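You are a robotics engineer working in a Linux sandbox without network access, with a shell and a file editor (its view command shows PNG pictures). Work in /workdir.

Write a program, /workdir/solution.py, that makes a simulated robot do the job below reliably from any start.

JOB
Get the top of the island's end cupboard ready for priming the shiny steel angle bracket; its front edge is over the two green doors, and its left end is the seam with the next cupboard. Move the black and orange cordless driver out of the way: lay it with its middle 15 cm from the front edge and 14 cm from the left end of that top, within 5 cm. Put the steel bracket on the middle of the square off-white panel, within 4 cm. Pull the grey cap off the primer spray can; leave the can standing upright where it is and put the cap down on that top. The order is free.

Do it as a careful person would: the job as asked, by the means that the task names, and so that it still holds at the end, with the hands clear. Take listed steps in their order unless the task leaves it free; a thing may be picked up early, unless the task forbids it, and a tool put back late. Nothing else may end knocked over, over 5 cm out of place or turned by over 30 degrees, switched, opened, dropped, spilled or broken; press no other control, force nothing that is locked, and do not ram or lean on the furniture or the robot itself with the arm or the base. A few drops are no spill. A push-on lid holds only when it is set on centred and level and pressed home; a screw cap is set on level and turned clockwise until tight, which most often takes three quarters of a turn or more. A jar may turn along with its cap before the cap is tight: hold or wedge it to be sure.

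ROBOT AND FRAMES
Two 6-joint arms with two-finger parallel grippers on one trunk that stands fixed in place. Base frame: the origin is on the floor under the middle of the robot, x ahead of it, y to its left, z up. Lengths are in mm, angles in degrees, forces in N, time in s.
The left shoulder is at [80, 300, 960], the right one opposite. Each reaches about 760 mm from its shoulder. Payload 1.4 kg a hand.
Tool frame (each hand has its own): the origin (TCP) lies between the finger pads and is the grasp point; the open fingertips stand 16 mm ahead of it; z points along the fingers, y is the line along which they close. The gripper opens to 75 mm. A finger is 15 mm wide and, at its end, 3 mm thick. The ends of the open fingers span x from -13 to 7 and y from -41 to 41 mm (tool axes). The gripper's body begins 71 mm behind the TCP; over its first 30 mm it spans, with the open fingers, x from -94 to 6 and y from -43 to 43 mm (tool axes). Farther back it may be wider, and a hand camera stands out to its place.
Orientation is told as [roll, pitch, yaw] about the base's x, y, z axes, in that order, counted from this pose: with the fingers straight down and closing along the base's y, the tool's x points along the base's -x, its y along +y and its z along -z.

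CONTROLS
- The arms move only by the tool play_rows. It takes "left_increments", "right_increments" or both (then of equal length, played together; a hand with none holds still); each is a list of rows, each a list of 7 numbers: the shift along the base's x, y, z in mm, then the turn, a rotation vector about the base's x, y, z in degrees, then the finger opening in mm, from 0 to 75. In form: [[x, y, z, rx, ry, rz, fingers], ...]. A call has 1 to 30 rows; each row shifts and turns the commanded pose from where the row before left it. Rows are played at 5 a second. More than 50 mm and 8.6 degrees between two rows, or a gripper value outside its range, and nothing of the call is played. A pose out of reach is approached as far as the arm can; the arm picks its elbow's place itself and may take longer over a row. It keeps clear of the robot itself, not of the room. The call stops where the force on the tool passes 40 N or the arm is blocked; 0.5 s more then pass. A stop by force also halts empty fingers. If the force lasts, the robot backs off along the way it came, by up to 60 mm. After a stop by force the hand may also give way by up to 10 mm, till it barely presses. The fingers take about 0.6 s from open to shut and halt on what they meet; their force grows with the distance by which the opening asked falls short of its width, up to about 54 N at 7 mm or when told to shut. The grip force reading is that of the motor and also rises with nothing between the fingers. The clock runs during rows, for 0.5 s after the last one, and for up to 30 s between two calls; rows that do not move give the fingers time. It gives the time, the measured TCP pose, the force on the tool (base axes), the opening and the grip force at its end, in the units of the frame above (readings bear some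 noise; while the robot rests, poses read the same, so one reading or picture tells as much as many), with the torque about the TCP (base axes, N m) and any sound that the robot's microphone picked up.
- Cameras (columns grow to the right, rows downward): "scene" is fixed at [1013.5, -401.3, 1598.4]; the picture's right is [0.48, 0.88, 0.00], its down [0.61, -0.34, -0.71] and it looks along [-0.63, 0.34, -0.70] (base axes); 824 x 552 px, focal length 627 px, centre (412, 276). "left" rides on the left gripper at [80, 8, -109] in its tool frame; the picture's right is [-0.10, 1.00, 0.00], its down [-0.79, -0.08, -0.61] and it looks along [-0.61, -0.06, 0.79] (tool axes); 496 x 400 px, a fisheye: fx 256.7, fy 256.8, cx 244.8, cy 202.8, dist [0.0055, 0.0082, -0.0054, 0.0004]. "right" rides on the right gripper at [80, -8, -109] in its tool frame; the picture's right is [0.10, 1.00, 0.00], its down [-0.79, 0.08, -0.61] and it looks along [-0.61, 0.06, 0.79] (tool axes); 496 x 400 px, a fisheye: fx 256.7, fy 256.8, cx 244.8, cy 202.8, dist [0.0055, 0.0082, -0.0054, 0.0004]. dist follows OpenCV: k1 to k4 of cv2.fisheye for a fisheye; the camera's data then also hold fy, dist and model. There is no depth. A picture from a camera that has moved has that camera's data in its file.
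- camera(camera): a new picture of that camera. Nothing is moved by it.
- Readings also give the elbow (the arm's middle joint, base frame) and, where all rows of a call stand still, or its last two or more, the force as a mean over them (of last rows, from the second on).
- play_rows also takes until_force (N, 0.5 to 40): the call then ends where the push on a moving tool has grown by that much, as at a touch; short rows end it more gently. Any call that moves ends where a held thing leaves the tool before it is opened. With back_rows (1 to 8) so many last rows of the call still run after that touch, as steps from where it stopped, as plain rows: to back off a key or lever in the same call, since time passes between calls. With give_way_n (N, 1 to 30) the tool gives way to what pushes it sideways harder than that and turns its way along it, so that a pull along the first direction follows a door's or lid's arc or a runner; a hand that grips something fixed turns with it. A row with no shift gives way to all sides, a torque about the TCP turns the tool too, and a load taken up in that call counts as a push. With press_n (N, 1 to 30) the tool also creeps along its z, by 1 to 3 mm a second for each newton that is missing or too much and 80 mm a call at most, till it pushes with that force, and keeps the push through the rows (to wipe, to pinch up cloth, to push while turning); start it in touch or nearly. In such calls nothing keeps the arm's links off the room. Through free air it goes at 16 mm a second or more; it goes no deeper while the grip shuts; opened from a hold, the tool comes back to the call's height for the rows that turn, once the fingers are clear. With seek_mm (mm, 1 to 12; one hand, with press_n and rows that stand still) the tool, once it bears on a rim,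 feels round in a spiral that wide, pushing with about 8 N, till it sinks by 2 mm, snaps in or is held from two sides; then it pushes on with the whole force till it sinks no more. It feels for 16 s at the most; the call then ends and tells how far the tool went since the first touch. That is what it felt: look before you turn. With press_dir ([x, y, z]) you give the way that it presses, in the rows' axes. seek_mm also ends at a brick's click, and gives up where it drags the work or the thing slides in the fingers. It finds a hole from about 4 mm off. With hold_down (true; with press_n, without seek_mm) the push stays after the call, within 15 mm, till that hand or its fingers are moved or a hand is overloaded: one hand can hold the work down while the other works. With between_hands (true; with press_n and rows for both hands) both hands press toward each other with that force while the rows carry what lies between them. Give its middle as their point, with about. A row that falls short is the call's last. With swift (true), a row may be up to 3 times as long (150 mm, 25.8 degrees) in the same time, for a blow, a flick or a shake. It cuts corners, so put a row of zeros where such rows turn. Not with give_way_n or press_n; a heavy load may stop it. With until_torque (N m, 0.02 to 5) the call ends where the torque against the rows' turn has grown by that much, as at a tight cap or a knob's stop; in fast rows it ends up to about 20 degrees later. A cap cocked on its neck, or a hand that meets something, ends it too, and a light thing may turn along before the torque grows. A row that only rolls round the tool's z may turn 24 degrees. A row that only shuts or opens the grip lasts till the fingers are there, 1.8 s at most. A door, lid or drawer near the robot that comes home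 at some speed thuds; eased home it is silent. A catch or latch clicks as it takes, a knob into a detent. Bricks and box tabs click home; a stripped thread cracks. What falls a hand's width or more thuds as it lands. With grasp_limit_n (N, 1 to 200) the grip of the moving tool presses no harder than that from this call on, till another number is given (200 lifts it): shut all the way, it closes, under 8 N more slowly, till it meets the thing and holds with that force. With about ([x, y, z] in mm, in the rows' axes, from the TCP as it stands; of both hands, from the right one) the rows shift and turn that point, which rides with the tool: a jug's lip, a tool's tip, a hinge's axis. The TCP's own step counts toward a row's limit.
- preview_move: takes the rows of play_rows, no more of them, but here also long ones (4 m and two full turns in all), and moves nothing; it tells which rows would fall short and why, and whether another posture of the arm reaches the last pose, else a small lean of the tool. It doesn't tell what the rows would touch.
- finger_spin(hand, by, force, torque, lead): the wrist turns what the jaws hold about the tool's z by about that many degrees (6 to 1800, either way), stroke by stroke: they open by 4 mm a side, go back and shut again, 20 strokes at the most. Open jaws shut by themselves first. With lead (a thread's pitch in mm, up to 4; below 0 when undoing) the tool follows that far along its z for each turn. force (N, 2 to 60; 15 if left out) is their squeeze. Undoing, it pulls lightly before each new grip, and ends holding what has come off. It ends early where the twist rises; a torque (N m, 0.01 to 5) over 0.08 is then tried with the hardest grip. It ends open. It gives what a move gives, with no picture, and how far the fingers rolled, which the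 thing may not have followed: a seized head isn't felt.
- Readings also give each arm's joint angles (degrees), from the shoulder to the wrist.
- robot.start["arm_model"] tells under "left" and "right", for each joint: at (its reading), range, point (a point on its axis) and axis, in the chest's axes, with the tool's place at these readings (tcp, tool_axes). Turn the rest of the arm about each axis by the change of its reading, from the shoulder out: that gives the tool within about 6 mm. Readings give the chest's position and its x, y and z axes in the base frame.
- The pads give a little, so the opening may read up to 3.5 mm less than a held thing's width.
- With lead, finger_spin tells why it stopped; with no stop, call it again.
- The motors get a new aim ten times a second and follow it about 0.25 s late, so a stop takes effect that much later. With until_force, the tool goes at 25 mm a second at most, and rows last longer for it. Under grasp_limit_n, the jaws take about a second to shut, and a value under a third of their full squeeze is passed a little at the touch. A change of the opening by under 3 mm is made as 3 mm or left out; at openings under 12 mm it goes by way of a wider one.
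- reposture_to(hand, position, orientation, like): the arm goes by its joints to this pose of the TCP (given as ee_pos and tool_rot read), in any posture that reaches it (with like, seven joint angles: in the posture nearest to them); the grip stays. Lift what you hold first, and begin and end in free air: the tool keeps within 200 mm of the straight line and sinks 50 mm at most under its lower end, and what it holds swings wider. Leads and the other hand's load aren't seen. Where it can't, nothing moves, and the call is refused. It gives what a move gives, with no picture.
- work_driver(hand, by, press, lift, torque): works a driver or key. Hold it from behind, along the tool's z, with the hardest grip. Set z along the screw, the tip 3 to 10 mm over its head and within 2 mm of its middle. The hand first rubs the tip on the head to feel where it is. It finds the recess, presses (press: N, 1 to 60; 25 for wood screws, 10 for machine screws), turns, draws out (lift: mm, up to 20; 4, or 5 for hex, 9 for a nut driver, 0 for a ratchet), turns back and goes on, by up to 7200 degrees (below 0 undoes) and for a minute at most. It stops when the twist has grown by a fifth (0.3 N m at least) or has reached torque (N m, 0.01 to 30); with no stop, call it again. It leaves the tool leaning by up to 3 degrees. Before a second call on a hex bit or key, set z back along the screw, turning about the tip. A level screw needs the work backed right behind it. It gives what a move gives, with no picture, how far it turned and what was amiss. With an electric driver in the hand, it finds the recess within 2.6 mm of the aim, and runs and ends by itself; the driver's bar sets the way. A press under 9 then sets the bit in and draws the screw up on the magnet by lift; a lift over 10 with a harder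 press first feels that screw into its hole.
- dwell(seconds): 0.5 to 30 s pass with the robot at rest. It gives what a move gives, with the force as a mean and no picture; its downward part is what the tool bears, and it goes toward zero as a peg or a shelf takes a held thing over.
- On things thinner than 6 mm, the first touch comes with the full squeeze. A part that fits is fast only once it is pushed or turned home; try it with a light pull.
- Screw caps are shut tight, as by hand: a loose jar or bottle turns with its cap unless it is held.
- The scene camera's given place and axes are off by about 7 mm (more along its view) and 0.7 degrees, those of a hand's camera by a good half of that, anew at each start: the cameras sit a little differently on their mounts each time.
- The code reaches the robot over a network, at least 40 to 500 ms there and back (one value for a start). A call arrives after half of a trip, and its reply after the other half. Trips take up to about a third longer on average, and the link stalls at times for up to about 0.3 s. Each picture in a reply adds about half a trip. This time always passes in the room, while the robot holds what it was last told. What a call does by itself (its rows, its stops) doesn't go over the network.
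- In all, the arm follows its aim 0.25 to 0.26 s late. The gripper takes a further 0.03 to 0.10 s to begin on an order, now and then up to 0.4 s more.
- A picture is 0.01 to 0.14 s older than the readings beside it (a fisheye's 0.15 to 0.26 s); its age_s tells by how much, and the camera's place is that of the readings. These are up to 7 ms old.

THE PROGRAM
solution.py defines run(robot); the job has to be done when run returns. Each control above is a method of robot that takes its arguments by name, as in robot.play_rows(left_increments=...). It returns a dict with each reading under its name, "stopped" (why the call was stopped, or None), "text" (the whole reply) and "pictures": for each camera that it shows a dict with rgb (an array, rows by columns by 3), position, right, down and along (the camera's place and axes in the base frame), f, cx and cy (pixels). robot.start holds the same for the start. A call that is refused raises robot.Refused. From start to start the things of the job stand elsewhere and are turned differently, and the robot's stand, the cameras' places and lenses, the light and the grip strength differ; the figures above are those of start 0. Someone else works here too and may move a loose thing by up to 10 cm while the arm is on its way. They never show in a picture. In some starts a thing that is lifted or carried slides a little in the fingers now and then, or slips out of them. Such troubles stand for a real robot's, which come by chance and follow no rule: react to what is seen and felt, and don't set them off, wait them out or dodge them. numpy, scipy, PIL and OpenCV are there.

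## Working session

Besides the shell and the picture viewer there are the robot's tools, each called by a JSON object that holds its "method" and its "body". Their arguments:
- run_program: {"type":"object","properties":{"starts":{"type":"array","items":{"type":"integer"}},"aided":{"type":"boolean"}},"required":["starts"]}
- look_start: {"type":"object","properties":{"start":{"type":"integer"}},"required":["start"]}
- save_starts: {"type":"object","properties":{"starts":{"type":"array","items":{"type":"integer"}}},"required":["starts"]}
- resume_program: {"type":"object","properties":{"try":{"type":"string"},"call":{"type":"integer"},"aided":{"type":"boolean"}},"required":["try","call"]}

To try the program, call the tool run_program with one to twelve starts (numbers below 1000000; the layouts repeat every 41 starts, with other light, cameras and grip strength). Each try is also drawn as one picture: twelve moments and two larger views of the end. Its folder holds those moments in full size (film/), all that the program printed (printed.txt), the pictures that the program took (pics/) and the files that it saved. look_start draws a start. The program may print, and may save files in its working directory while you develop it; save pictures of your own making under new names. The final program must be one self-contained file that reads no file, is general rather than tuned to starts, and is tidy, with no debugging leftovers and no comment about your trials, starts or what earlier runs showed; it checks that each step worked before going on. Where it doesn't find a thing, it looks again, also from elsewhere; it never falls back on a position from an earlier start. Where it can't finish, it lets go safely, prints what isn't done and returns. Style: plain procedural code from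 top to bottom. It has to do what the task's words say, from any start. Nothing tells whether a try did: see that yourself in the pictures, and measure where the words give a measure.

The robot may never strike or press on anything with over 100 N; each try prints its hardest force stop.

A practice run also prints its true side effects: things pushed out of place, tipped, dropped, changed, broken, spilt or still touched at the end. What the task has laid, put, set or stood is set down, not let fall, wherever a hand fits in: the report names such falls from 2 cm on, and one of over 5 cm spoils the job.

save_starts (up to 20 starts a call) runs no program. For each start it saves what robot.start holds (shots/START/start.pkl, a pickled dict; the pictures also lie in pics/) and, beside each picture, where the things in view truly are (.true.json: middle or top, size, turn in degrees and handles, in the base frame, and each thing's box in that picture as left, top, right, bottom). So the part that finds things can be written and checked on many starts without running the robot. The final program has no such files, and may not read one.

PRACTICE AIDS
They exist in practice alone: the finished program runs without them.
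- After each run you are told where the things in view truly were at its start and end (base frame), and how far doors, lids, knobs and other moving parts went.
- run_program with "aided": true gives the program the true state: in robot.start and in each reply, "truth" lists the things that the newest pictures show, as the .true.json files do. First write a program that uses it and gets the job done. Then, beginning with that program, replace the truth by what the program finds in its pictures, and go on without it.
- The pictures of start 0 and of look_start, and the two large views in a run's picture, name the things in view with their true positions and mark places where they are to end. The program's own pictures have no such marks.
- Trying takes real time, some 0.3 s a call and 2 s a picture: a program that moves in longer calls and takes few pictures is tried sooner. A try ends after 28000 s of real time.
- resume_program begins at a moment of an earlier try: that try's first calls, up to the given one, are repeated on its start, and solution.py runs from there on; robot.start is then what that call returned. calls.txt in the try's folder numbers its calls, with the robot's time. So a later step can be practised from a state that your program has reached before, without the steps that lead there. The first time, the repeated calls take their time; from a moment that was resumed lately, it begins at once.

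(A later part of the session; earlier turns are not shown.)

View /workdir/dev/m0.png

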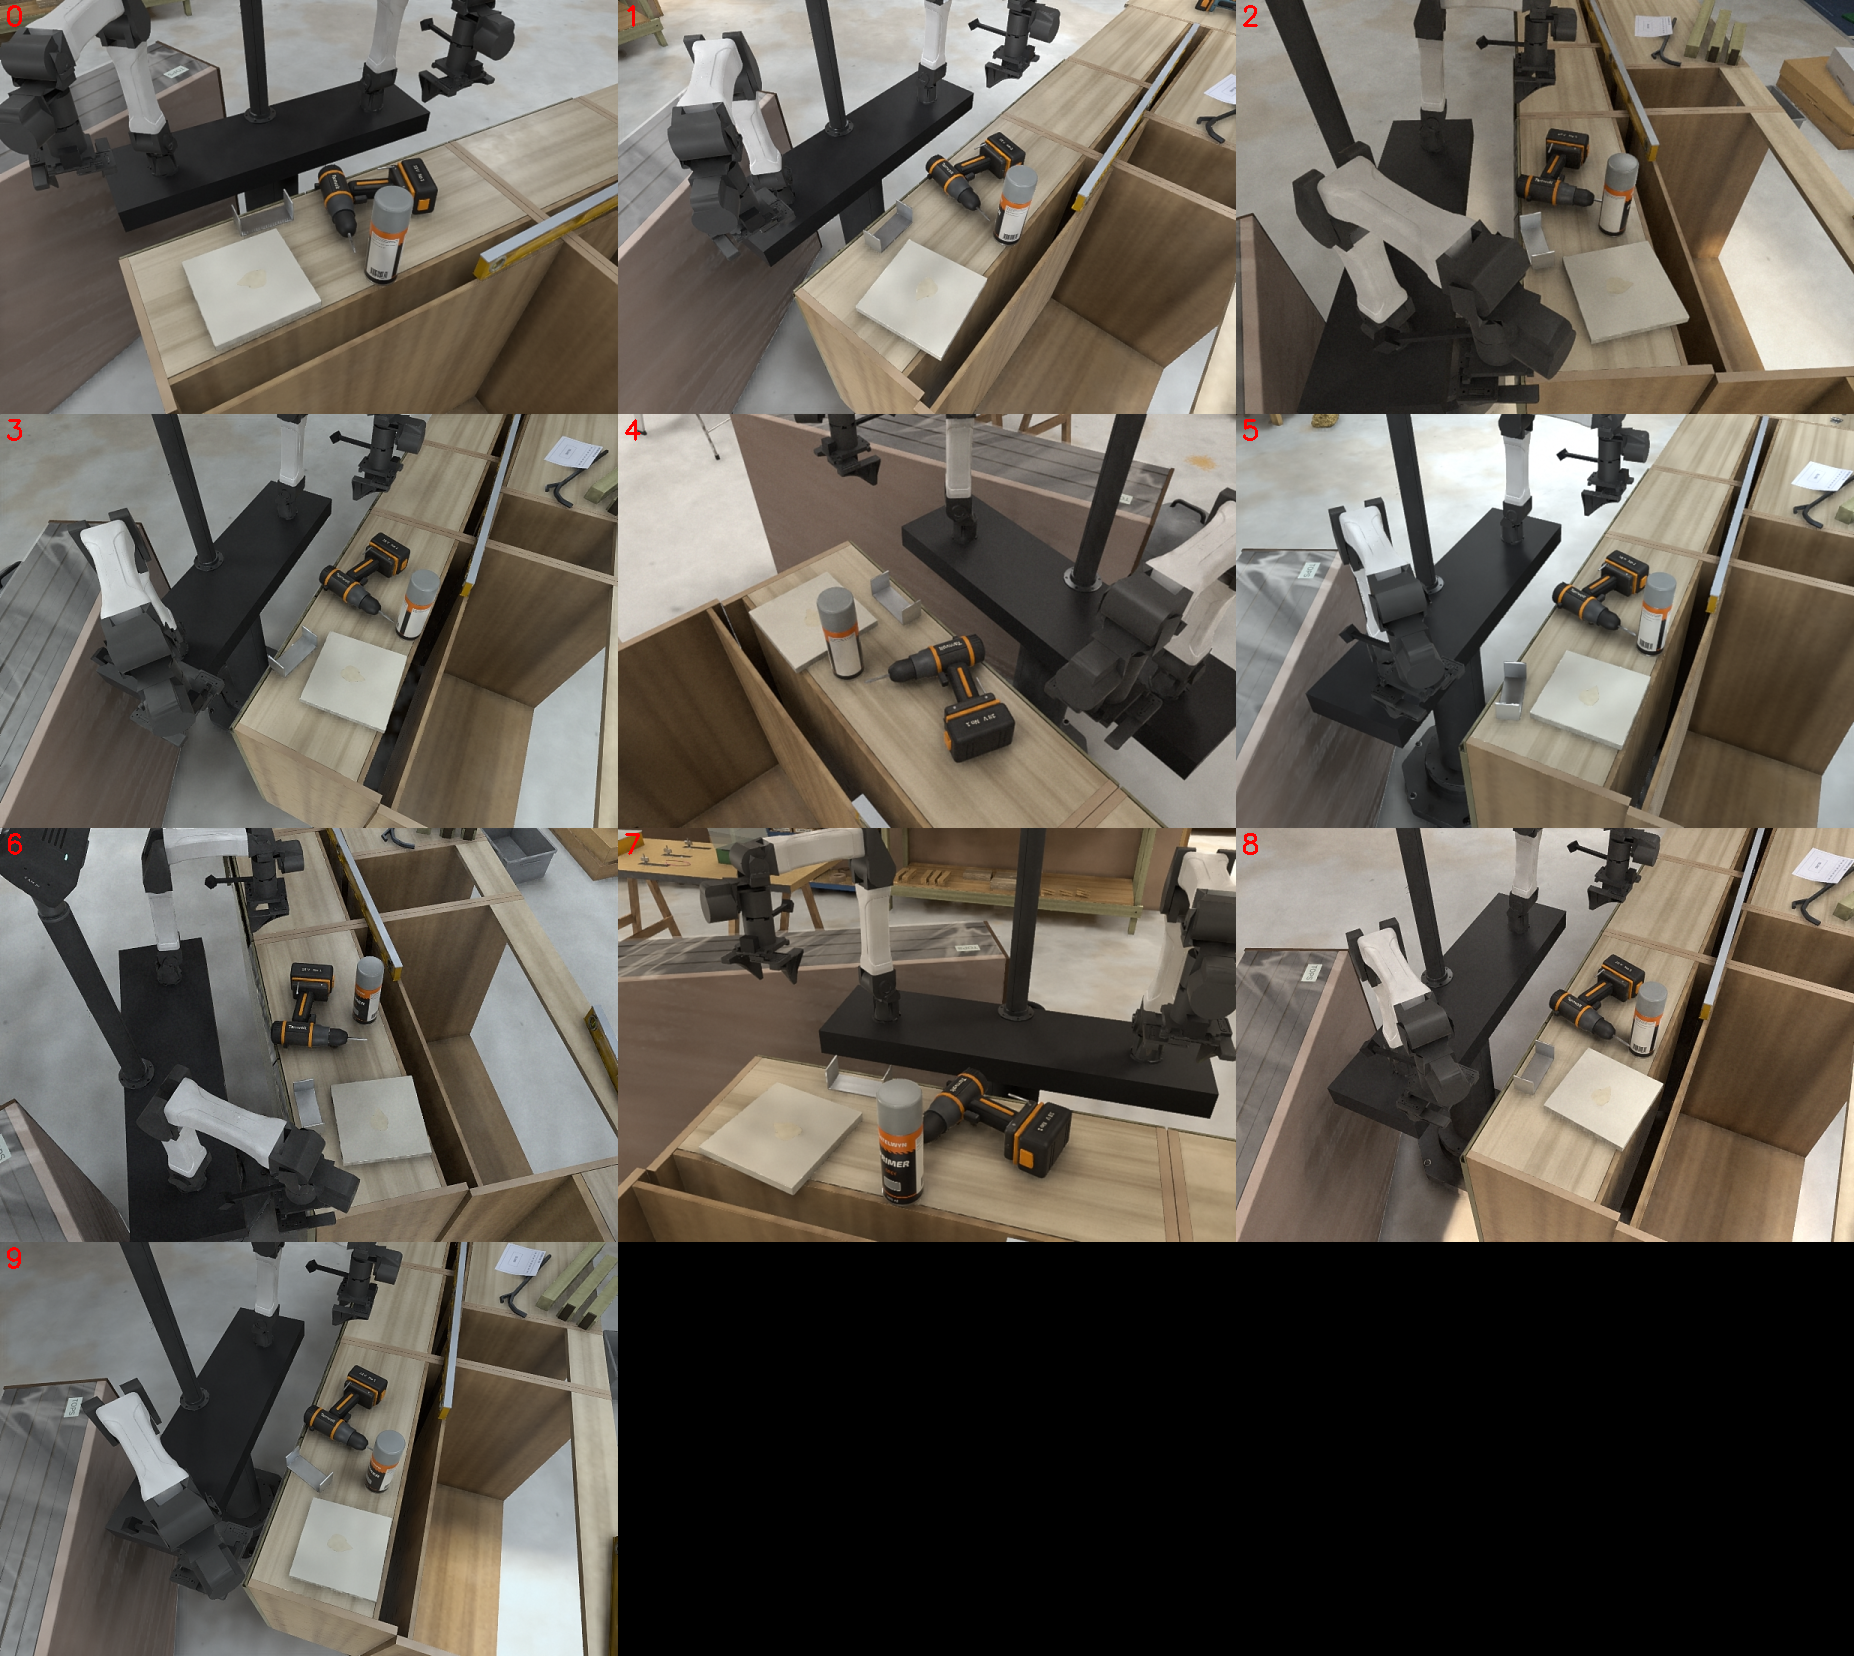

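View /workdir/dev/m1.png

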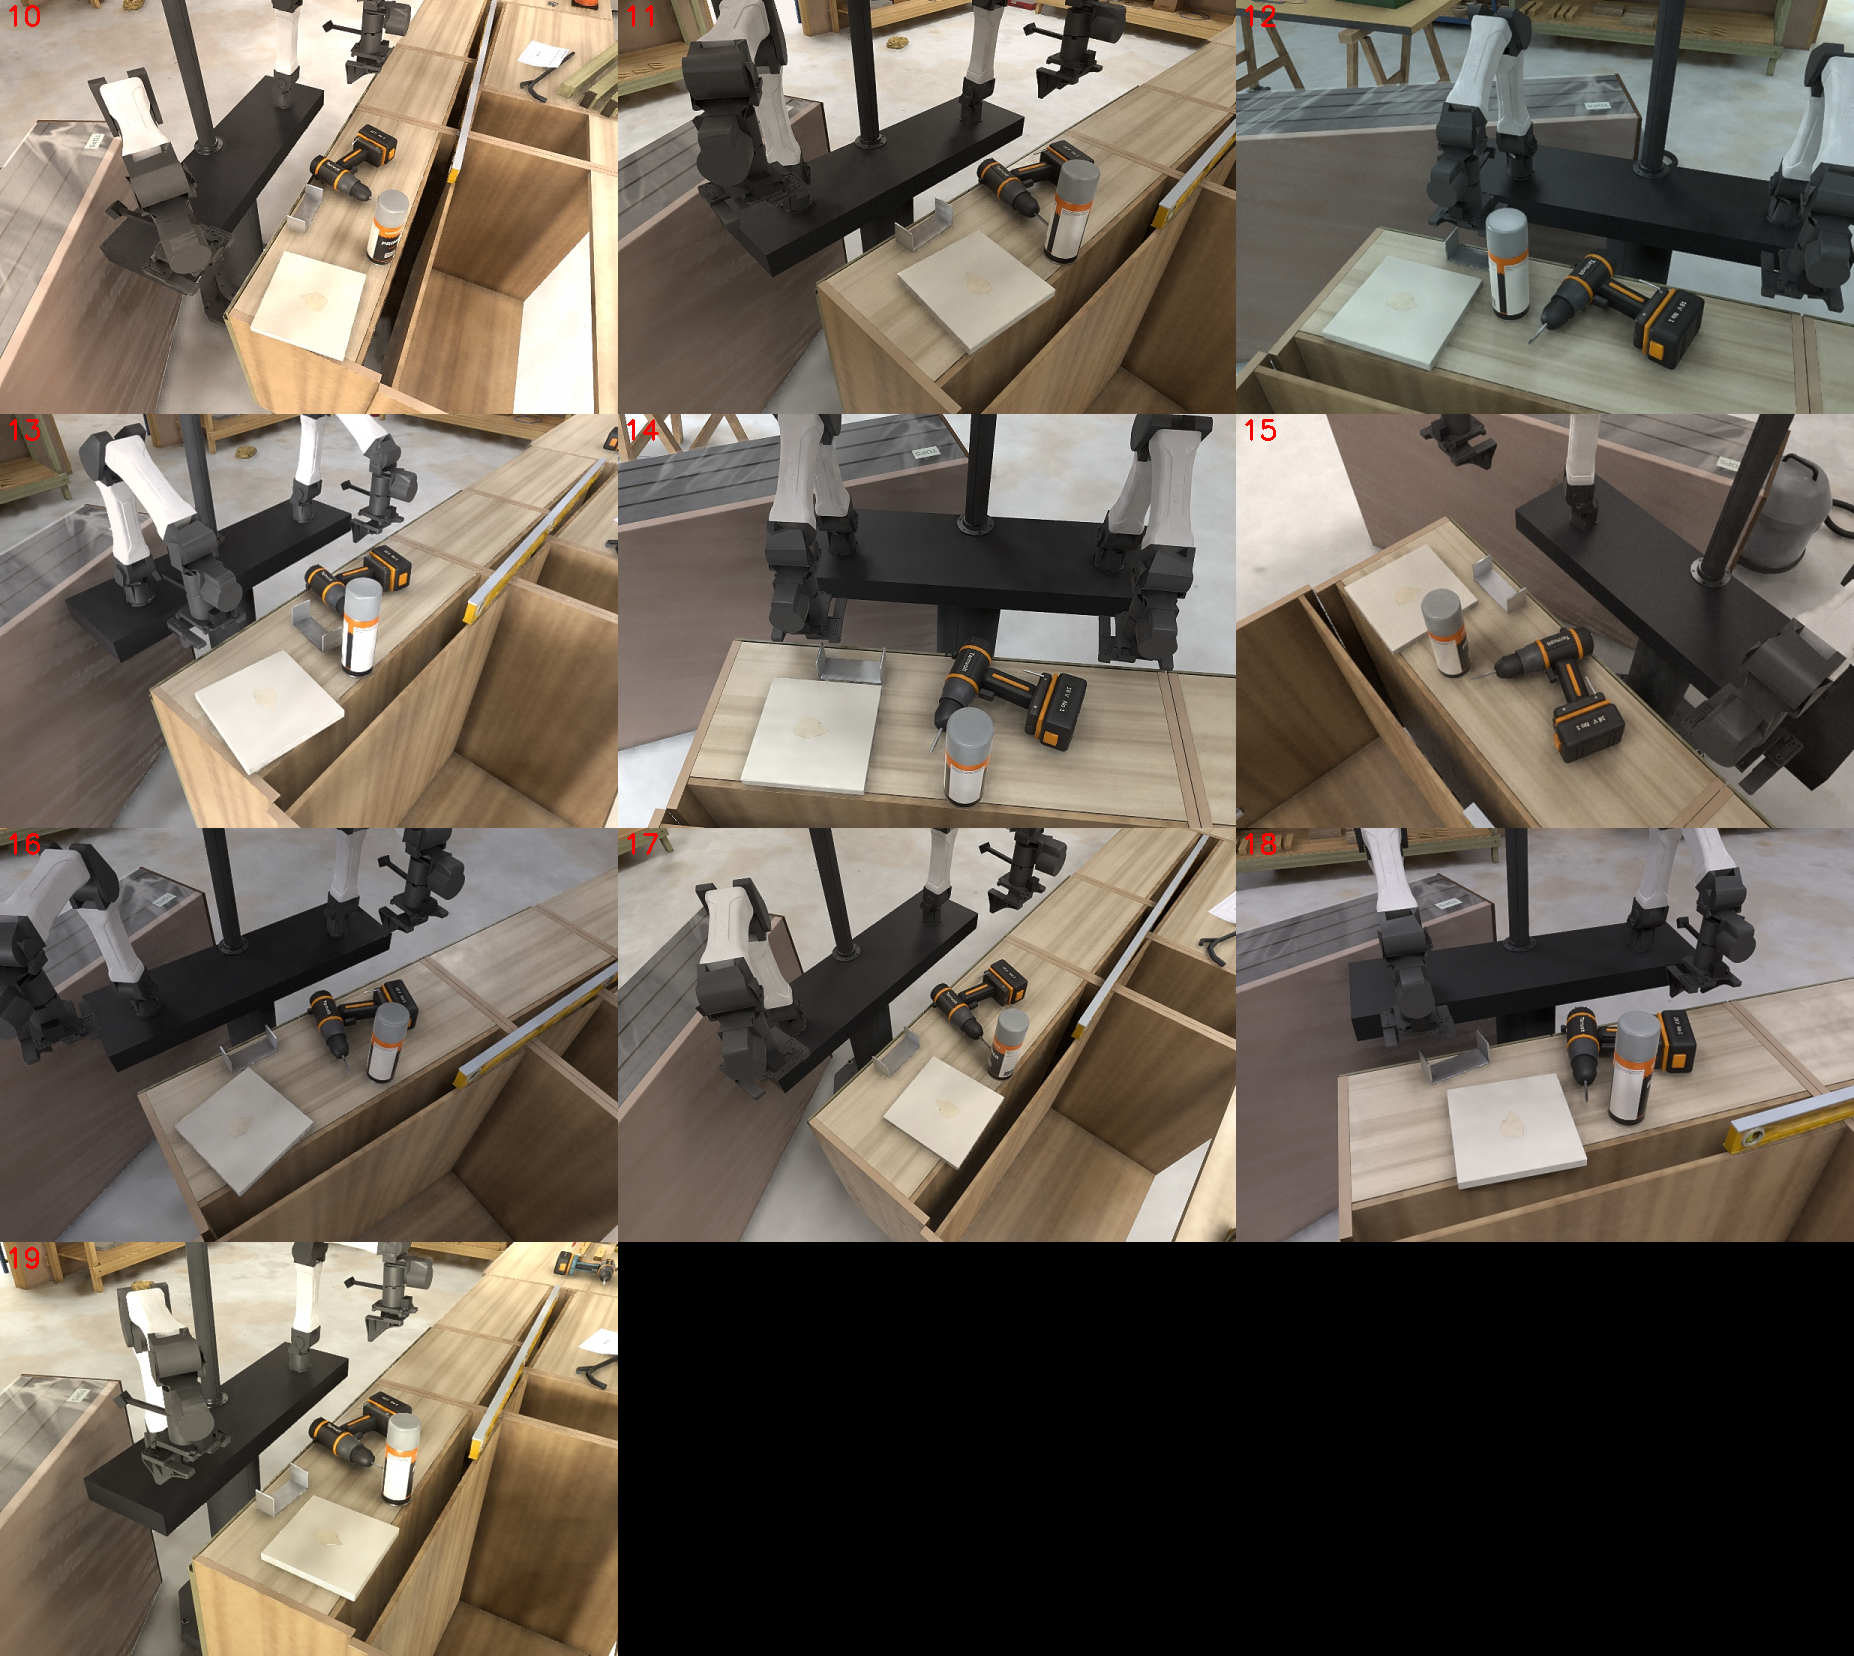

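```bash
cd /workdir; cat > dev/crop.py <<'E'
import cv2,sys,numpy as np
def crop(path,x0,y0,x1,y1,s,gain=1):
    im=cv2.imread(path)[y0:y1,x0:x1]
    im=cv2.resize(im,None,fx=s,fy=s,interpolation=cv2.INTER_CUBIC)
    if gain!=1: im=(255*(im/255.)**(1/gain)).astype(np.uint8)
    return im
if __name__=='__main__':
    a=sys.argv
    cv2.imwrite('/workdir/dev/c.png',crop(a[1],*map(int,a[2:6]),float(a[6]),float(a[7]) if len(a)>7 else 1))
E
python3 - <<'E'
import sys; sys.path.insert(0,'/workdir/dev')
from crop import *
a=crop('shots/14/pics/000_scene.png',150,130,790,540,2.4,1.4)
cv2.imwrite('dev/c.png',a)
ims=[]
for s in (0,10,12,13,16,19):
    ims.append(np.hstack([cv2.imread(f'shots/{s}/pics/000_right.png'),cv2.imread(f'shots/{s}/pics/000_left.png')]))
cv2.imwrite('dev/c2.png',np.vstack([np.hstack(ims[i*2:i*2+2]) for i in range(3)]))
E
```

```text
(no output)
```

View /workdir/dev/c.png

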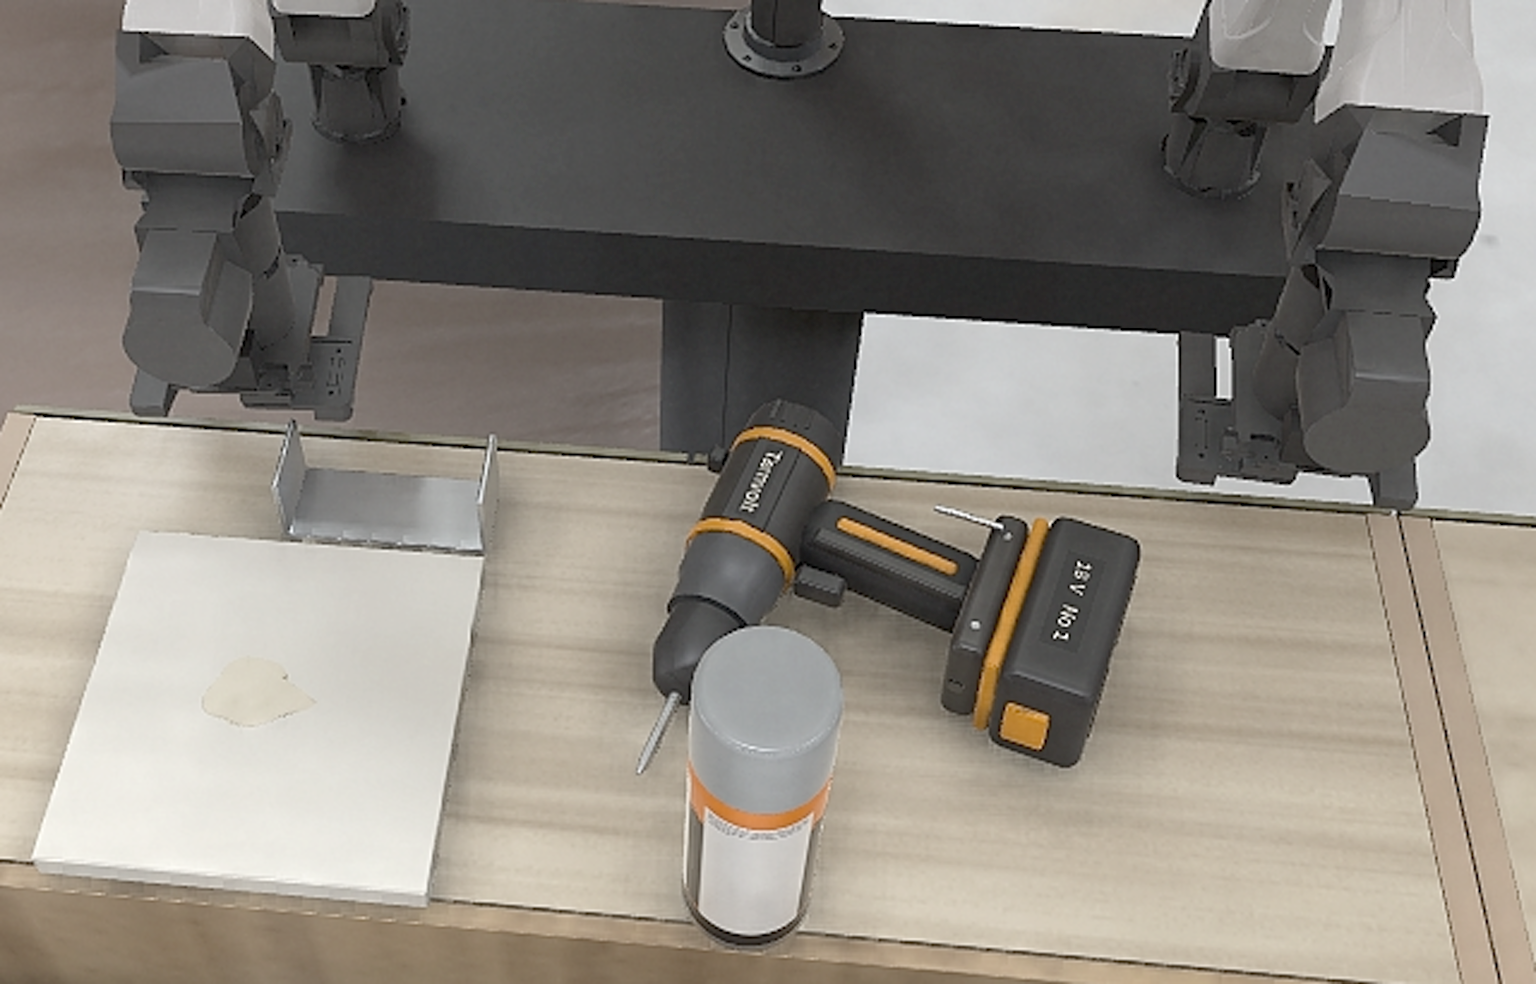

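View /workdir/dev/c2.png

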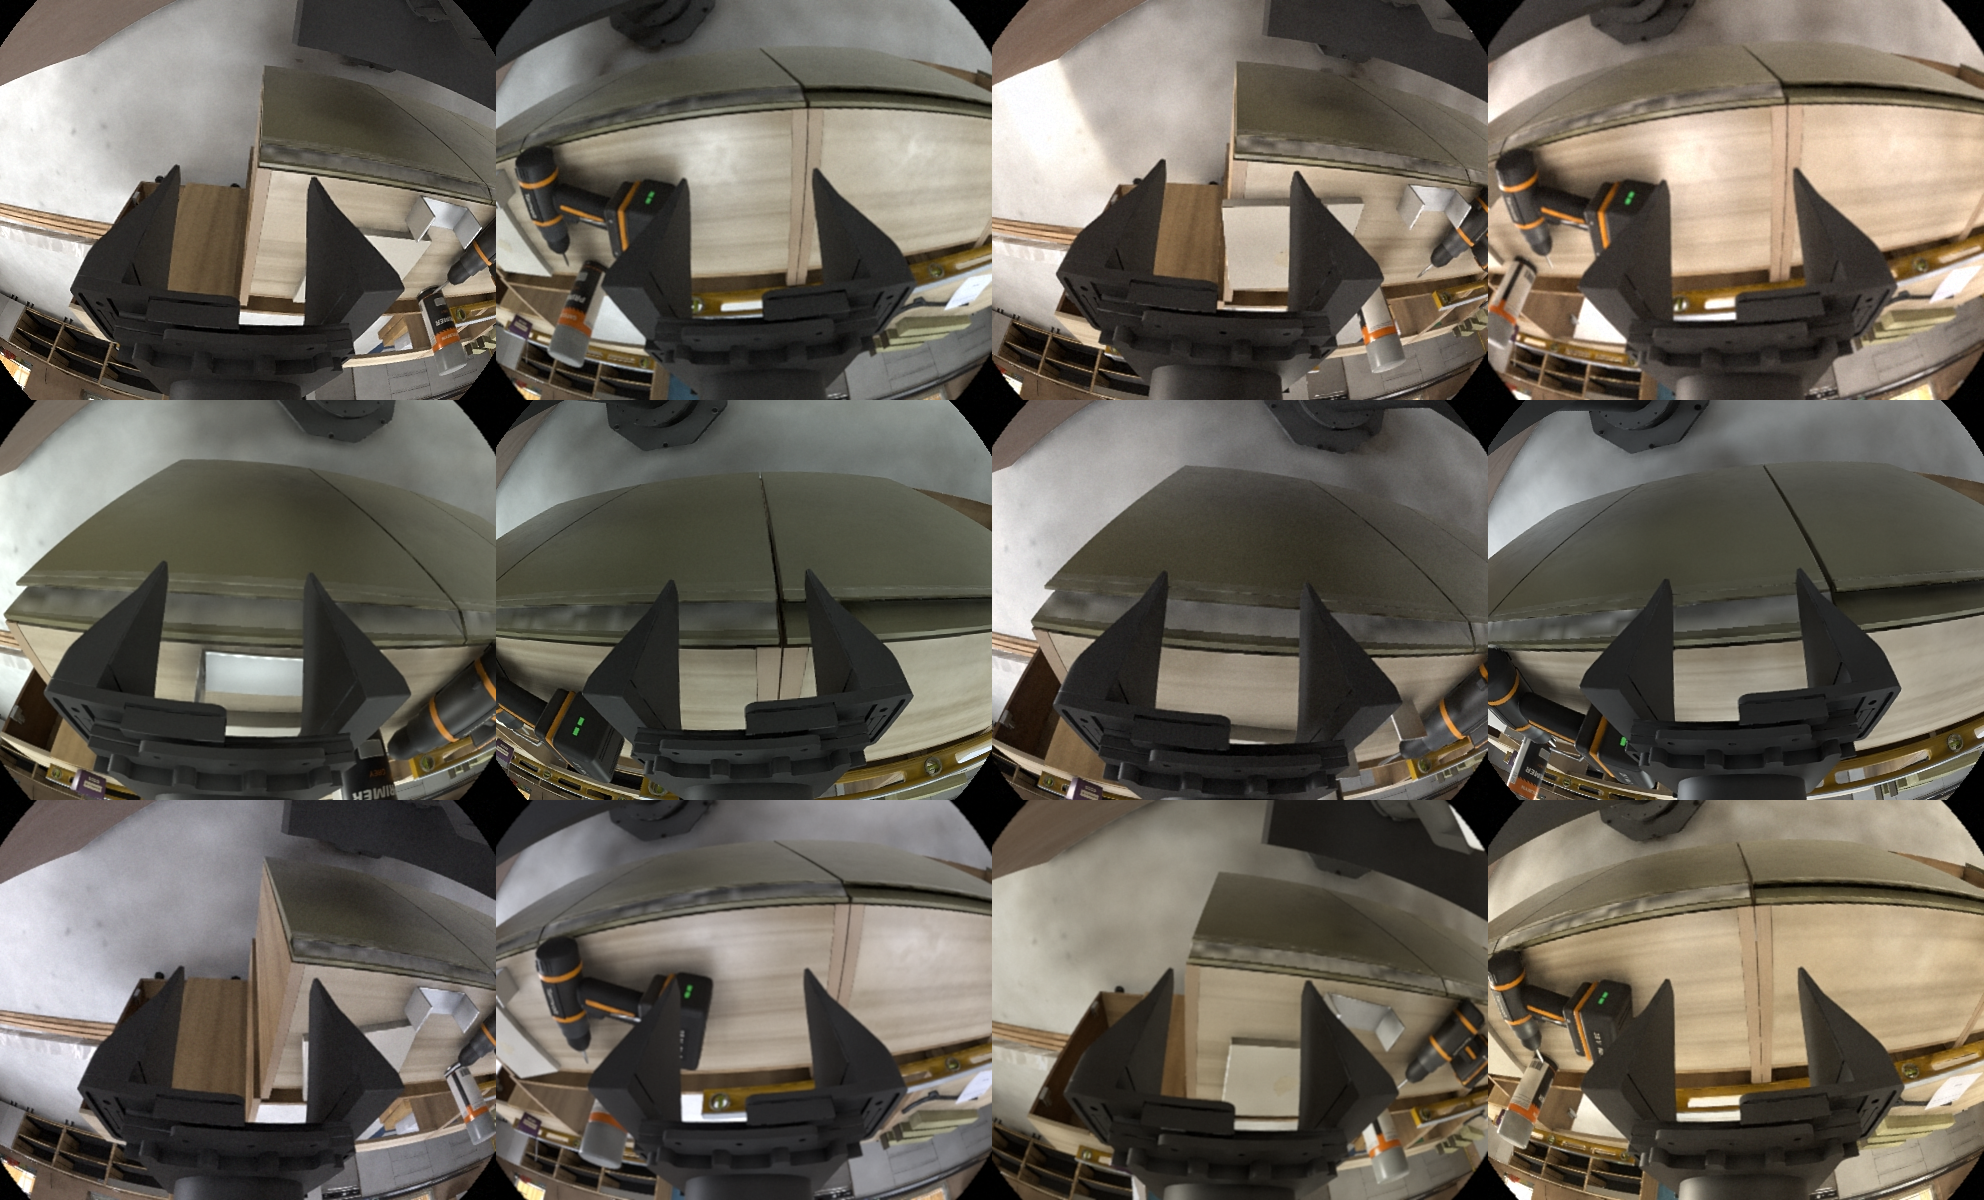

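```bash
cd /workdir; cat > dev/common.py <<'E'
import json,pickle,glob,os
import numpy as np, cv2
from scipy.spatial.transform import Rotation as Rot
from scipy.optimize import least_squares
np.set_printoptions(precision=1,suppress=True,linewidth=170)
def axes(p): return np.array([p['right'],p['down'],p['along']],float)
def proj(p,P,R=None,c=None):
    R=axes(p) if R is None else R; c=np.array(p['position']) if c is None else c
    q=(np.asarray(P,float)-c)@R.T
    if 'dist' in p:
        r=np.hypot(q[...,0],q[...,1])+1e-9; th=np.arctan2(r,q[...,2]); k=p['dist']
        d=th*(1+k[0]*th**2+k[1]*th**4+k[2]*th**6+k[3]*th**8)/r
        return np.stack([p['cx']+p['f']*d*q[...,0],p['cy']+p['fy']*d*q[...,1]],-1)
    return np.stack([p['cx']+p['f']*q[...,0]/q[...,2],p['cy']+p['f']*q[...,1]/q[...,2]],-1)
def corners(t):
    s=np.array(t['size'])/2
    c=np.array([[a,b,d] for a in(-1,1) for b in(-1,1) for d in(-1,1)])*s
    R=Rot.from_euler('xz',[t.get('tilt',0),t['yaw']],degrees=True).as_matrix()
    return c@R.T+t['centre']
def truecam(p,things):
    ts=[t for t in things if 'size' in t and 'box' in t and 'centre' in t and (t.get('tilt',0)==0 or 'driver' in t['name'] or 'battery' in t['name'])]
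    R0=axes(p); c0=np.array(p['position'])
    def res(v):
        R=R0@Rot.from_rotvec(v[:3],degrees=True).as_matrix().T
        out=[]
        for t in ts:
            u=proj(p,corners(t),R,c0+v[3:])
            out+=list(np.r_[u.min(0),u.max(0)]-t['box'])
        return np.r_[out,v[:3]*0.01,v[3:]*0.005]
    r=least_squares(res,np.zeros(6),loss='soft_l1')
    return r.x,np.sqrt(np.mean(r.fun**2)),len(ts)
def toolR(rpy):
    return Rot.from_euler('xyz',rpy,degrees=True).as_matrix()@np.diag([-1,1,-1.])
E
python3 - <<'E'
import sys; sys.path.insert(0,'/workdir/dev')
from common import *
for s in range(20):
    d=pickle.load(open(f'shots/{s}/start.pkl','rb'))
    o=f'{s:2d} '
    for c in('scene','left','right'):
        p=d['pictures'][c]
        th=json.load(open(f'shots/{s}/pics/000_{c}.true.json'))['things']
        v,e,n=truecam(p,th)
        o+=f'{c[0]} {v} e{e:.1f} n{n} '
        if c!='scene':
            tcp=np.array(d[c+'_ee_pos']); c0=np.array(p['position'])
            o+=f'tcp{c0+v[3:]+Rot.from_rotvec(v[:3],degrees=True).apply(tcp-c0)-tcp} '
    print(o)
E
```

```text
 0 s [-2.8 -1.8  2.1 -3.5 39.4 55.1] e9.2 n6 l [  3.8   3.7  -1.1  20.3 -12.5  51.1] e4.4 n6 tcp[13.1 -6.7 45.9] r [ -4.   -2.9   0.4 -14.1  -3.7 -14.7] e4.1 n6 tcp[ -8.7 -10.7 -10.8] 
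 1 s [ 0.3  1.9  0.2 43.3 -7.3 -5.1] e7.8 n6 l [  4.1   3.    1.3  22.  -11.1  49. ] e4.1 n6 tcp[16.2 -1.3 44.7] r [ 2.6 -2.4 -4.9 -3.6  0.1 -1.8] e3.1 n6 tcp[ 1.4 -2.   1.9] 
 2 s [ -0.6   1.2   0.8  20.7 -16.1  31.4] e5.6 n6 l [  5.9   6.9   0.7  10.8 -24.1  67.5] e5.7 n6 tcp[ -2.6 -11.8  58.3] r [ 0.6  0.1 -0.9  6.1 -4.1 11.8] e3.2 n6 tcp[ 6.1 -4.1 11.8] 
 3 s [-1.5  3.8  0.8 67.7 -3.9 21.3] e7.5 n6 l [  2.8   2.9   2.7 -16.8 -19.8  44.5] e5.1 n6 tcp[-22.  -10.9  40.4] r [-2.7  3.7  0.2  4.5 -6.1 46.2] e5.1 n6 tcp[ -2.8 -11.2  41. ] 
 4 s [  5.6   0.2  -3.   59.4 -73.2 117.1] e8.2 n5 l [  4.8   3.8   0.6  32.5 -11.   59.8] e5.3 n5 tcp[25.1 -1.  54.4] r [-1.2 -0.1  0.6 -0.9 -0.9 13.6] e3.8 n5 tcp[-0.8 -2.4 13.5] 
 5 s [-1.1  2.8  0.6 81.7  1.1 48.9] e7.1 n6 l [ 1.7  1.1  0.4  4.7 -6.4 32.8] e5.9 n6 tcp[ 2.6 -2.5 31.2] r [-0.4  1.  -5.   1.7 -5.6 24.2] e4.6 n6 tcp[ -0.1 -13.4  22.7] 
 6 s [ -2.7   4.    0.   82.   31.8 105.7] e6.3 n6 l [ 5.6  4.4 -2.3  1.5 -2.6 87. ] e6.8 n6 tcp[-7.3  5.2 80.7] r [ 2.  -0.6 -1.5 -0.9 -3.6 -5.5] e2.8 n6 tcp[ 0.6 -1.9 -4.3] 
 7 s [  1.6  -0.8  -3.1  28.4 -50.5  34. ] e11.8 n5 l [  1.5  -0.7   0.1 -14.7   4.3  28. ] e3.5 n5 tcp[-13.3   7.2  28.8] r [ -2.1  -5.1   1.7 -12.7  -3.2  -5.1] e3.8 n5 tcp[-3.3 -4.7  2.3] 
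 8 s [-2.5  2.   1.5 60.5 21.3 66.8] e6.9 n6 l [ 6.6  5.1 -3.8  8.1 -1.9 84. ] e6.6 n6 tcp[-2.3  6.  76.7] r [-0.4  5.1  1.4 15.5 -5.  23.7] e3.9 n6 tcp[ 5.2 -3.9 16.8] 
 9 s [ -2.2   6.2   1.5 115.4  32.3  26.5] e6.4 n5 l [ 7.1  9.1  0.4 39.1 -7.9 67.7] e6.0 n5 tcp[21.1  6.6 56. ] r [ 0.3  1.  -0.7  3.1 -0.3 16.9] e3.9 n5 tcp[ 1.3 -0.5 15.6] 
10 s [-2.   0.6  1.3 33.1  0.7 53.8] e7.3 n6 l [ 4.2  4.3 -1.7 27.6  2.5 53.5] e5.5 n6 tcp[19.   8.5 47.4] r [-0.8  0.5 -0.7  5.6  5.4 16. ] e5.2 n6 tcp[ 4.8  2.8 15.3] 
11 s [-0.9  2.1  1.5 44.6  3.5 15. ] e11.4 n6 l [ 1.  -0.2 -1.1  0.5 -4.4  2.4] e4.7 n6 tcp[ 0.8 -3.9  2.6] r [ -1.1   2.   -2.8  -4.3 -10.4  23.3] e8.2 n6 tcp[ -8.  -16.2  20.4] 
12 s [  2.6  -0.1  -2.9  34.1 -65.   28.2] e10.9 n6 l [-5.5 10.4 -3.8 37.  47.8 22.1] e10.8 n5 tcp[15.2 32.1 10.7] r [ -6.3  19.3  -8.5   8.8  42.6 113.1] e22.6 n6 tcp[-32.7  20.1  92.8] 
13 s [-1.9  1.1  0.4 32.4 -2.1 30.8] e8.2 n6 l [-2.6  5.2 -1.5 -9.  24.4 27.1] e8.2 n6 tcp[-19.4  17.4  20.7] r [ -1.    4.2  -1.4 -39.7 -20.6  20.9] e19.6 n6 tcp[-47.8 -24.4  15.2] 
14 s [ -0.2  -5.4  -1.  -72.1   0.4  63.5] e10.2 n5 l [-0.5  6.  -6.3  8.8 26.6 20.9] e6.1 n5 tcp[-4.3 17.5 13.2] r [  0.5  -2.1   1.9  -6.1   1.8 -14.1] e17.1 n5 tcp[ -2.6   5.5 -11.1] 
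15 s [  4.1   0.6  -1.3   6.7 -40.1  42.8] e8.8 n6 l [ 5.3  4.  -4.  16.8  0.5 62.6] e4.9 n6 tcp[ 8.6  5.4 56.7] r [-3.6  0.5  1.8 -4.7 -3.8 17.5] e4.4 n6 tcp[-5.9 -8.2 16.5] 
16 s [-1.3  0.4  1.4 13.6 27.5 26.6] e7.2 n6 l [  2.7   2.7   1.9   0.9 -16.9  38. ] e11.9 n6 tcp[-4.1 -9.1 34.2] r [-1.5 -2.9 -0.7 -3.3  0.6 -6.2] e3.4 n6 tcp[ 2.2 -3.3 -2.1] 
17 s [-3.3 -1.5  2.2  9.7 40.2 65.7] e4.7 n5 l [ 5.8  6.4 -5.4 18.9  7.2 90.5] e3.7 n5 tcp[ 5.7 11.6 81.6] r [-3.4  0.8  3.2 -5.3 -8.  11.8] e4.2 n5 tcp[ -7.2 -10.   10.3] 
18 s [-0.7 -0.4  0.6 15.  12.3 17.5] e7.9 n6 l [ -4.5   0.5   1.6 -24.2  24.2   6.6] e7.1 n6 tcp[-24.8  17.9   6.8] r [-1.2 -1.1  3.7 11.4 -8.7 -6.3] e12.0 n6 tcp[12.9 -5.8 -5. ] 
19 s [-1.7 -0.1  2.  37.6 24.5 67. ] e8.6 n5 l [ 1.6  2.1  1.6 -9.   8.3 48.7] e3.7 n5 tcp[-13.   13.6  45.6] r [ 0.6  4.   2.3 10.9 -9.2 14.5] e12.7 n5 tcp[ 2.6 -4.9  9.2] 
```

```bash
cd /workdir; cat >> dev/common.py <<'E'
def load(s):
    d=pickle.load(open(f'/workdir/shots/{s}/start.pkl','rb'))
    t={}
    for c in('left','right','scene'):
        t.update({x['name']:x for x in json.load(open(f'/workdir/shots/{s}/pics/000_{c}.true.json'))['things']})
    return d,t
def rect(p,z,xr,yr,s,R=None,c=None):
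    xs=np.arange(xr[1],xr[0],-1/s); ys=np.arange(yr[1],yr[0],-1/s)
    X,Y=np.meshgrid(xs,ys,indexing='ij')
    u=proj(p,np.stack([X,Y,X*0+z],-1),R,c).astype(np.float32)
    return cv2.remap(np.ascontiguousarray(p['rgb'][:,:,::-1]),u[...,0],u[...,1],cv2.INTER_CUBIC)
def grid(im,xr,yr,s,step=50):
    for x in range(int(np.ceil(xr[0]/step))*step,int(xr[1]),step):
        r=int((xr[1]-x)*s); cv2.line(im,(0,r),(10,r),(255,0,0),1); cv2.putText(im,str(x),(12,r+4),0,0.4,(255,0,0),1)
    for y in range(int(np.ceil(yr[0]/step))*step,int(yr[1]),step):
        r=int((yr[1]-y)*s); cv2.line(im,(r,0),(r,10),(255,0,0),1); cv2.putText(im,str(y),(r-10,22),0,0.4,(255,0,0),1)
    return im
def loadpic(path):
    p=json.load(open(path[:-4]+'.json')); p['rgb']=cv2.imread(path)[:,:,::-1].copy()
    for k in('position','right','down','along','dist'):
        if k in p: p[k]=np.array(p[k])
    return p
E
python3 - <<'E'
import sys; sys.path.insert(0,'/workdir/dev')
from common import *
ims=[]
for s in (14,6,10):
    d,t=load(s); c=t['island end cupboard top']['top']
    xr=(c[0]-210,c[0]+290); yr=(c[1]-480,c[1]+520)
    im=grid(rect(d['pictures']['scene'],870,xr,yr,1),xr,yr,1)
    def px(x,y): return (int(yr[1]-y),int(xr[1]-x))
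    cv2.rectangle(im,px(c[0]-150,c[1]-418),px(c[0]+150,c[1]+418),(0,0,255),1)
    ims.append(im)
cv2.imwrite('dev/c.png',np.vstack(ims))
E
```

```text
(no output)
```

View /workdir/dev/c.png

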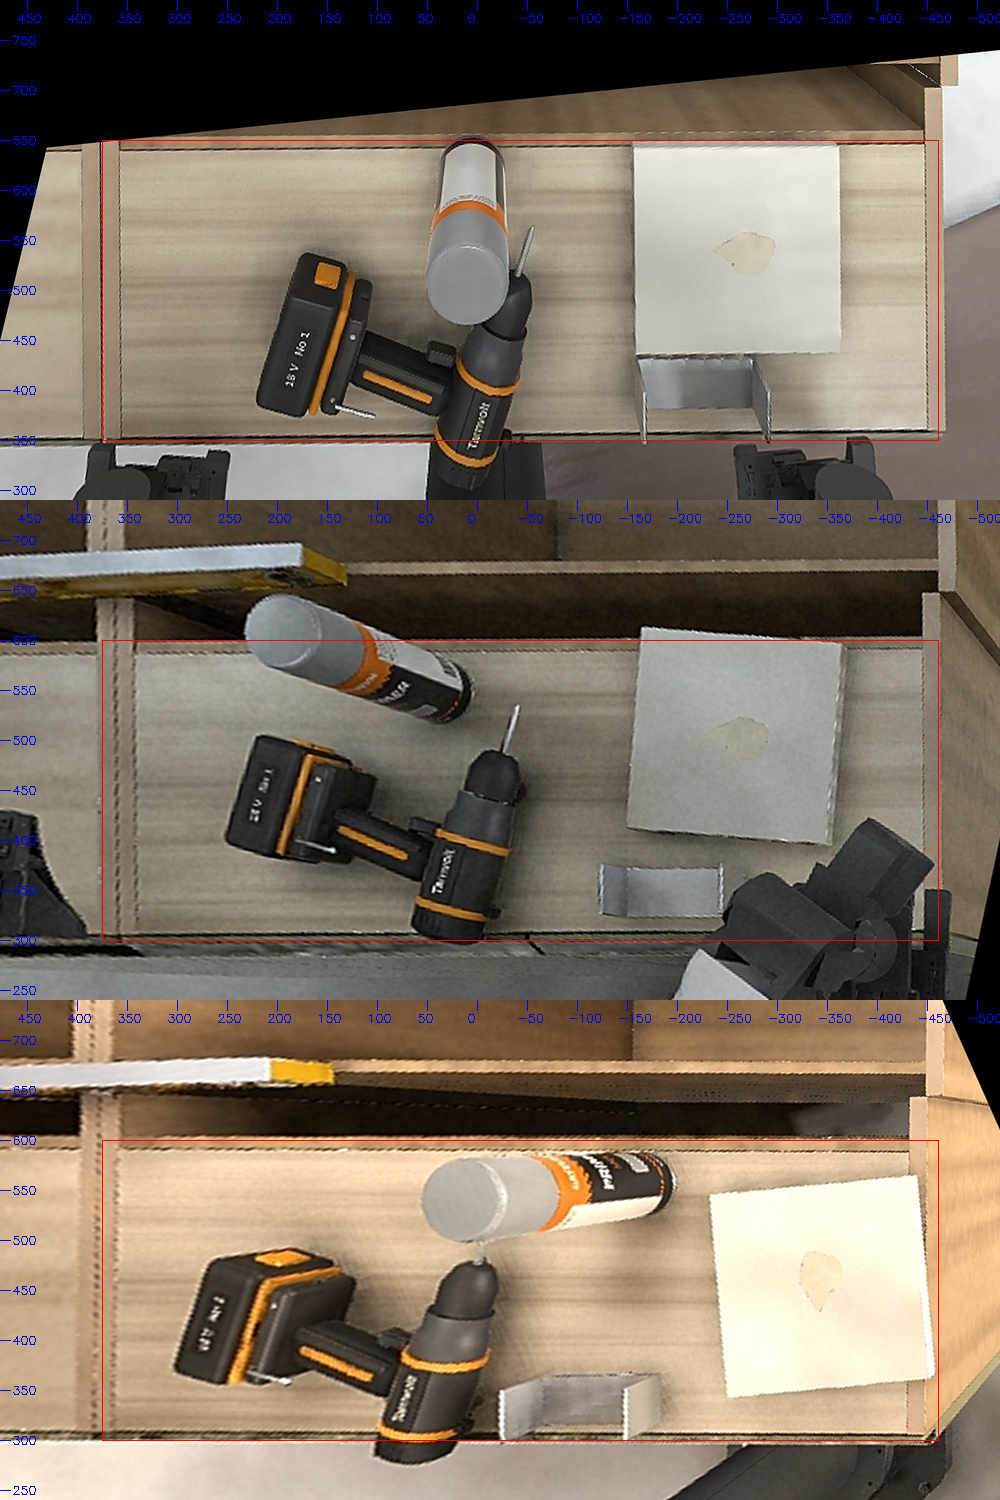

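```bash
cd /workdir; cat > dev/xlib.py <<'E'
import numpy as np, cv2, pickle
from scipy.spatial.transform import Rotation as Rot
np.set_printoptions(precision=1,suppress=True,linewidth=170)
DOWN=np.diag([-1.,1.,-1.])
def toolR(rpy): return Rot.from_euler('xyz',rpy,degrees=True).as_matrix()@DOWN
def ori(yaw,pitch=90,roll=0):
    return Rot.from_euler('ZYZ',[yaw,pitch-90,roll],degrees=True).as_matrix()@DOWN
def meas(r,h): return np.array(r[h+'_ee_pos']),toolR(r[h+'_tool_rot'])
S={}
LOG=[]
def init(robot):
    for h in('left','right'):
        S[h]=list(meas(robot.start,h))+[robot.start[h+'_width']]
    S['last']=robot.start
def go(robot,h,P=None,R=None,w=None,step=40,ang=7,hold=2,tag='',**kw):
    P0,R0,w0=S[h]
    P=P0 if P is None else np.array(P,float); R=R0 if R is None else R; w=w0 if w is None else w
    rv=Rot.from_matrix(R@R0.T).as_rotvec(degrees=True)
    n=int(max(1,np.ceil(np.linalg.norm(P-P0)/step),np.ceil(np.linalg.norm(rv)/ang)))
    rows=[[*((P-P0)/n),*(rv/n),w]]*n+[[0,0,0,0,0,0,w]]*hold
    rows=[[float(x) for x in r] for r in rows]
    for i in range(0,len(rows),30):
        r=robot.play_rows(**{h+'_increments':rows[i:i+30]},**kw)
        if r['stopped']: break
    S[h]=[P,R,w]; S['last']=r
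    p,Rm=meas(r,h)
    print(tag,h,'t',r['clock'],'cmd',P,'err',p-P,'rot',Rot.from_matrix(Rm@R.T).as_rotvec(degrees=True),'F',r[h+'_wrist_force'],'T',r[h+'_torque'],'w',r[h+'_width'],r[h+'_gripper_force'],'q',r[h+'_joint angles'],r['stopped'],list(r.get('pictures',{})))
    return r
def snap(robot,c,tag=''):
    r=robot.camera(camera=c)
    LOG.append((tag,c,r,S['last']))
    return r
def dump():
    pickle.dump(LOG,open('log.pkl','wb'))
E
cat > dev/x1.py <<'E'
def run(robot):
    init(robot)
    r=go(robot,'right',[300,-350,1060],ori(10,70))
    print(r['text']); print(list(r))
    r=snap(robot,'right'); print(r['text']); print(list(r))
    go(robot,'right',[470,-230,1150],ori(40,10)); snap(robot,'scene');snap(robot,'right')
    go(robot,'right',[470,-200,1150],ori(60,0,45)); snap(robot,'scene');snap(robot,'right')
    go(robot,'right',[470,-200,1150],ori(60,0,-45)); snap(robot,'scene');snap(robot,'right')
    go(robot,'right',[560,-330,1200],ori(-25,-40,0)); snap(robot,'scene');snap(robot,'right')
    go(robot,'right',[400,-300,1080],ori(0,60)); snap(robot,'right')
    go(robot,'right',[400,-300,1020],ori(0,90)); snap(robot,'right')
    go(robot,'right',[340,-220,1000],ori(0,70)); snap(robot,'right')
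    go(robot,'right',[340,-220,960],ori(0,70)); snap(robot,'right')
    go(robot,'right',[340,-350,1030],ori(0,70))
    go(robot,'left',[400,250,1030],ori(0,85)); snap(robot,'left')
    go(robot,'left',[400,120,1030],ori(-20,85)); snap(robot,'left')
    go(robot,'left',[400,90,1020],ori(-108,90)); snap(robot,'left');snap(robot,'scene')
    go(robot,'left',[392,66,975],ori(-108,90)); snap(robot,'left');snap(robot,'scene')
    go(robot,'left',[392,66,1020],ori(-108,90))
    go(robot,'left',[400,200,1080],ori(-50,40)); snap(robot,'left')
    go(robot,'left',[530,60,1050],ori(-60,20)); snap(robot,'left')
    go(robot,'right',[440,-220,1020],ori(60,30)); snap(robot,'right')
    go(robot,'right',[535,-88,1010],ori(60,20)); snap(robot,'right');snap(robot,'scene')
    dump()
E
cat dev/xlib.py dev/x1.py > solution.py
```

```text
(no output)
```

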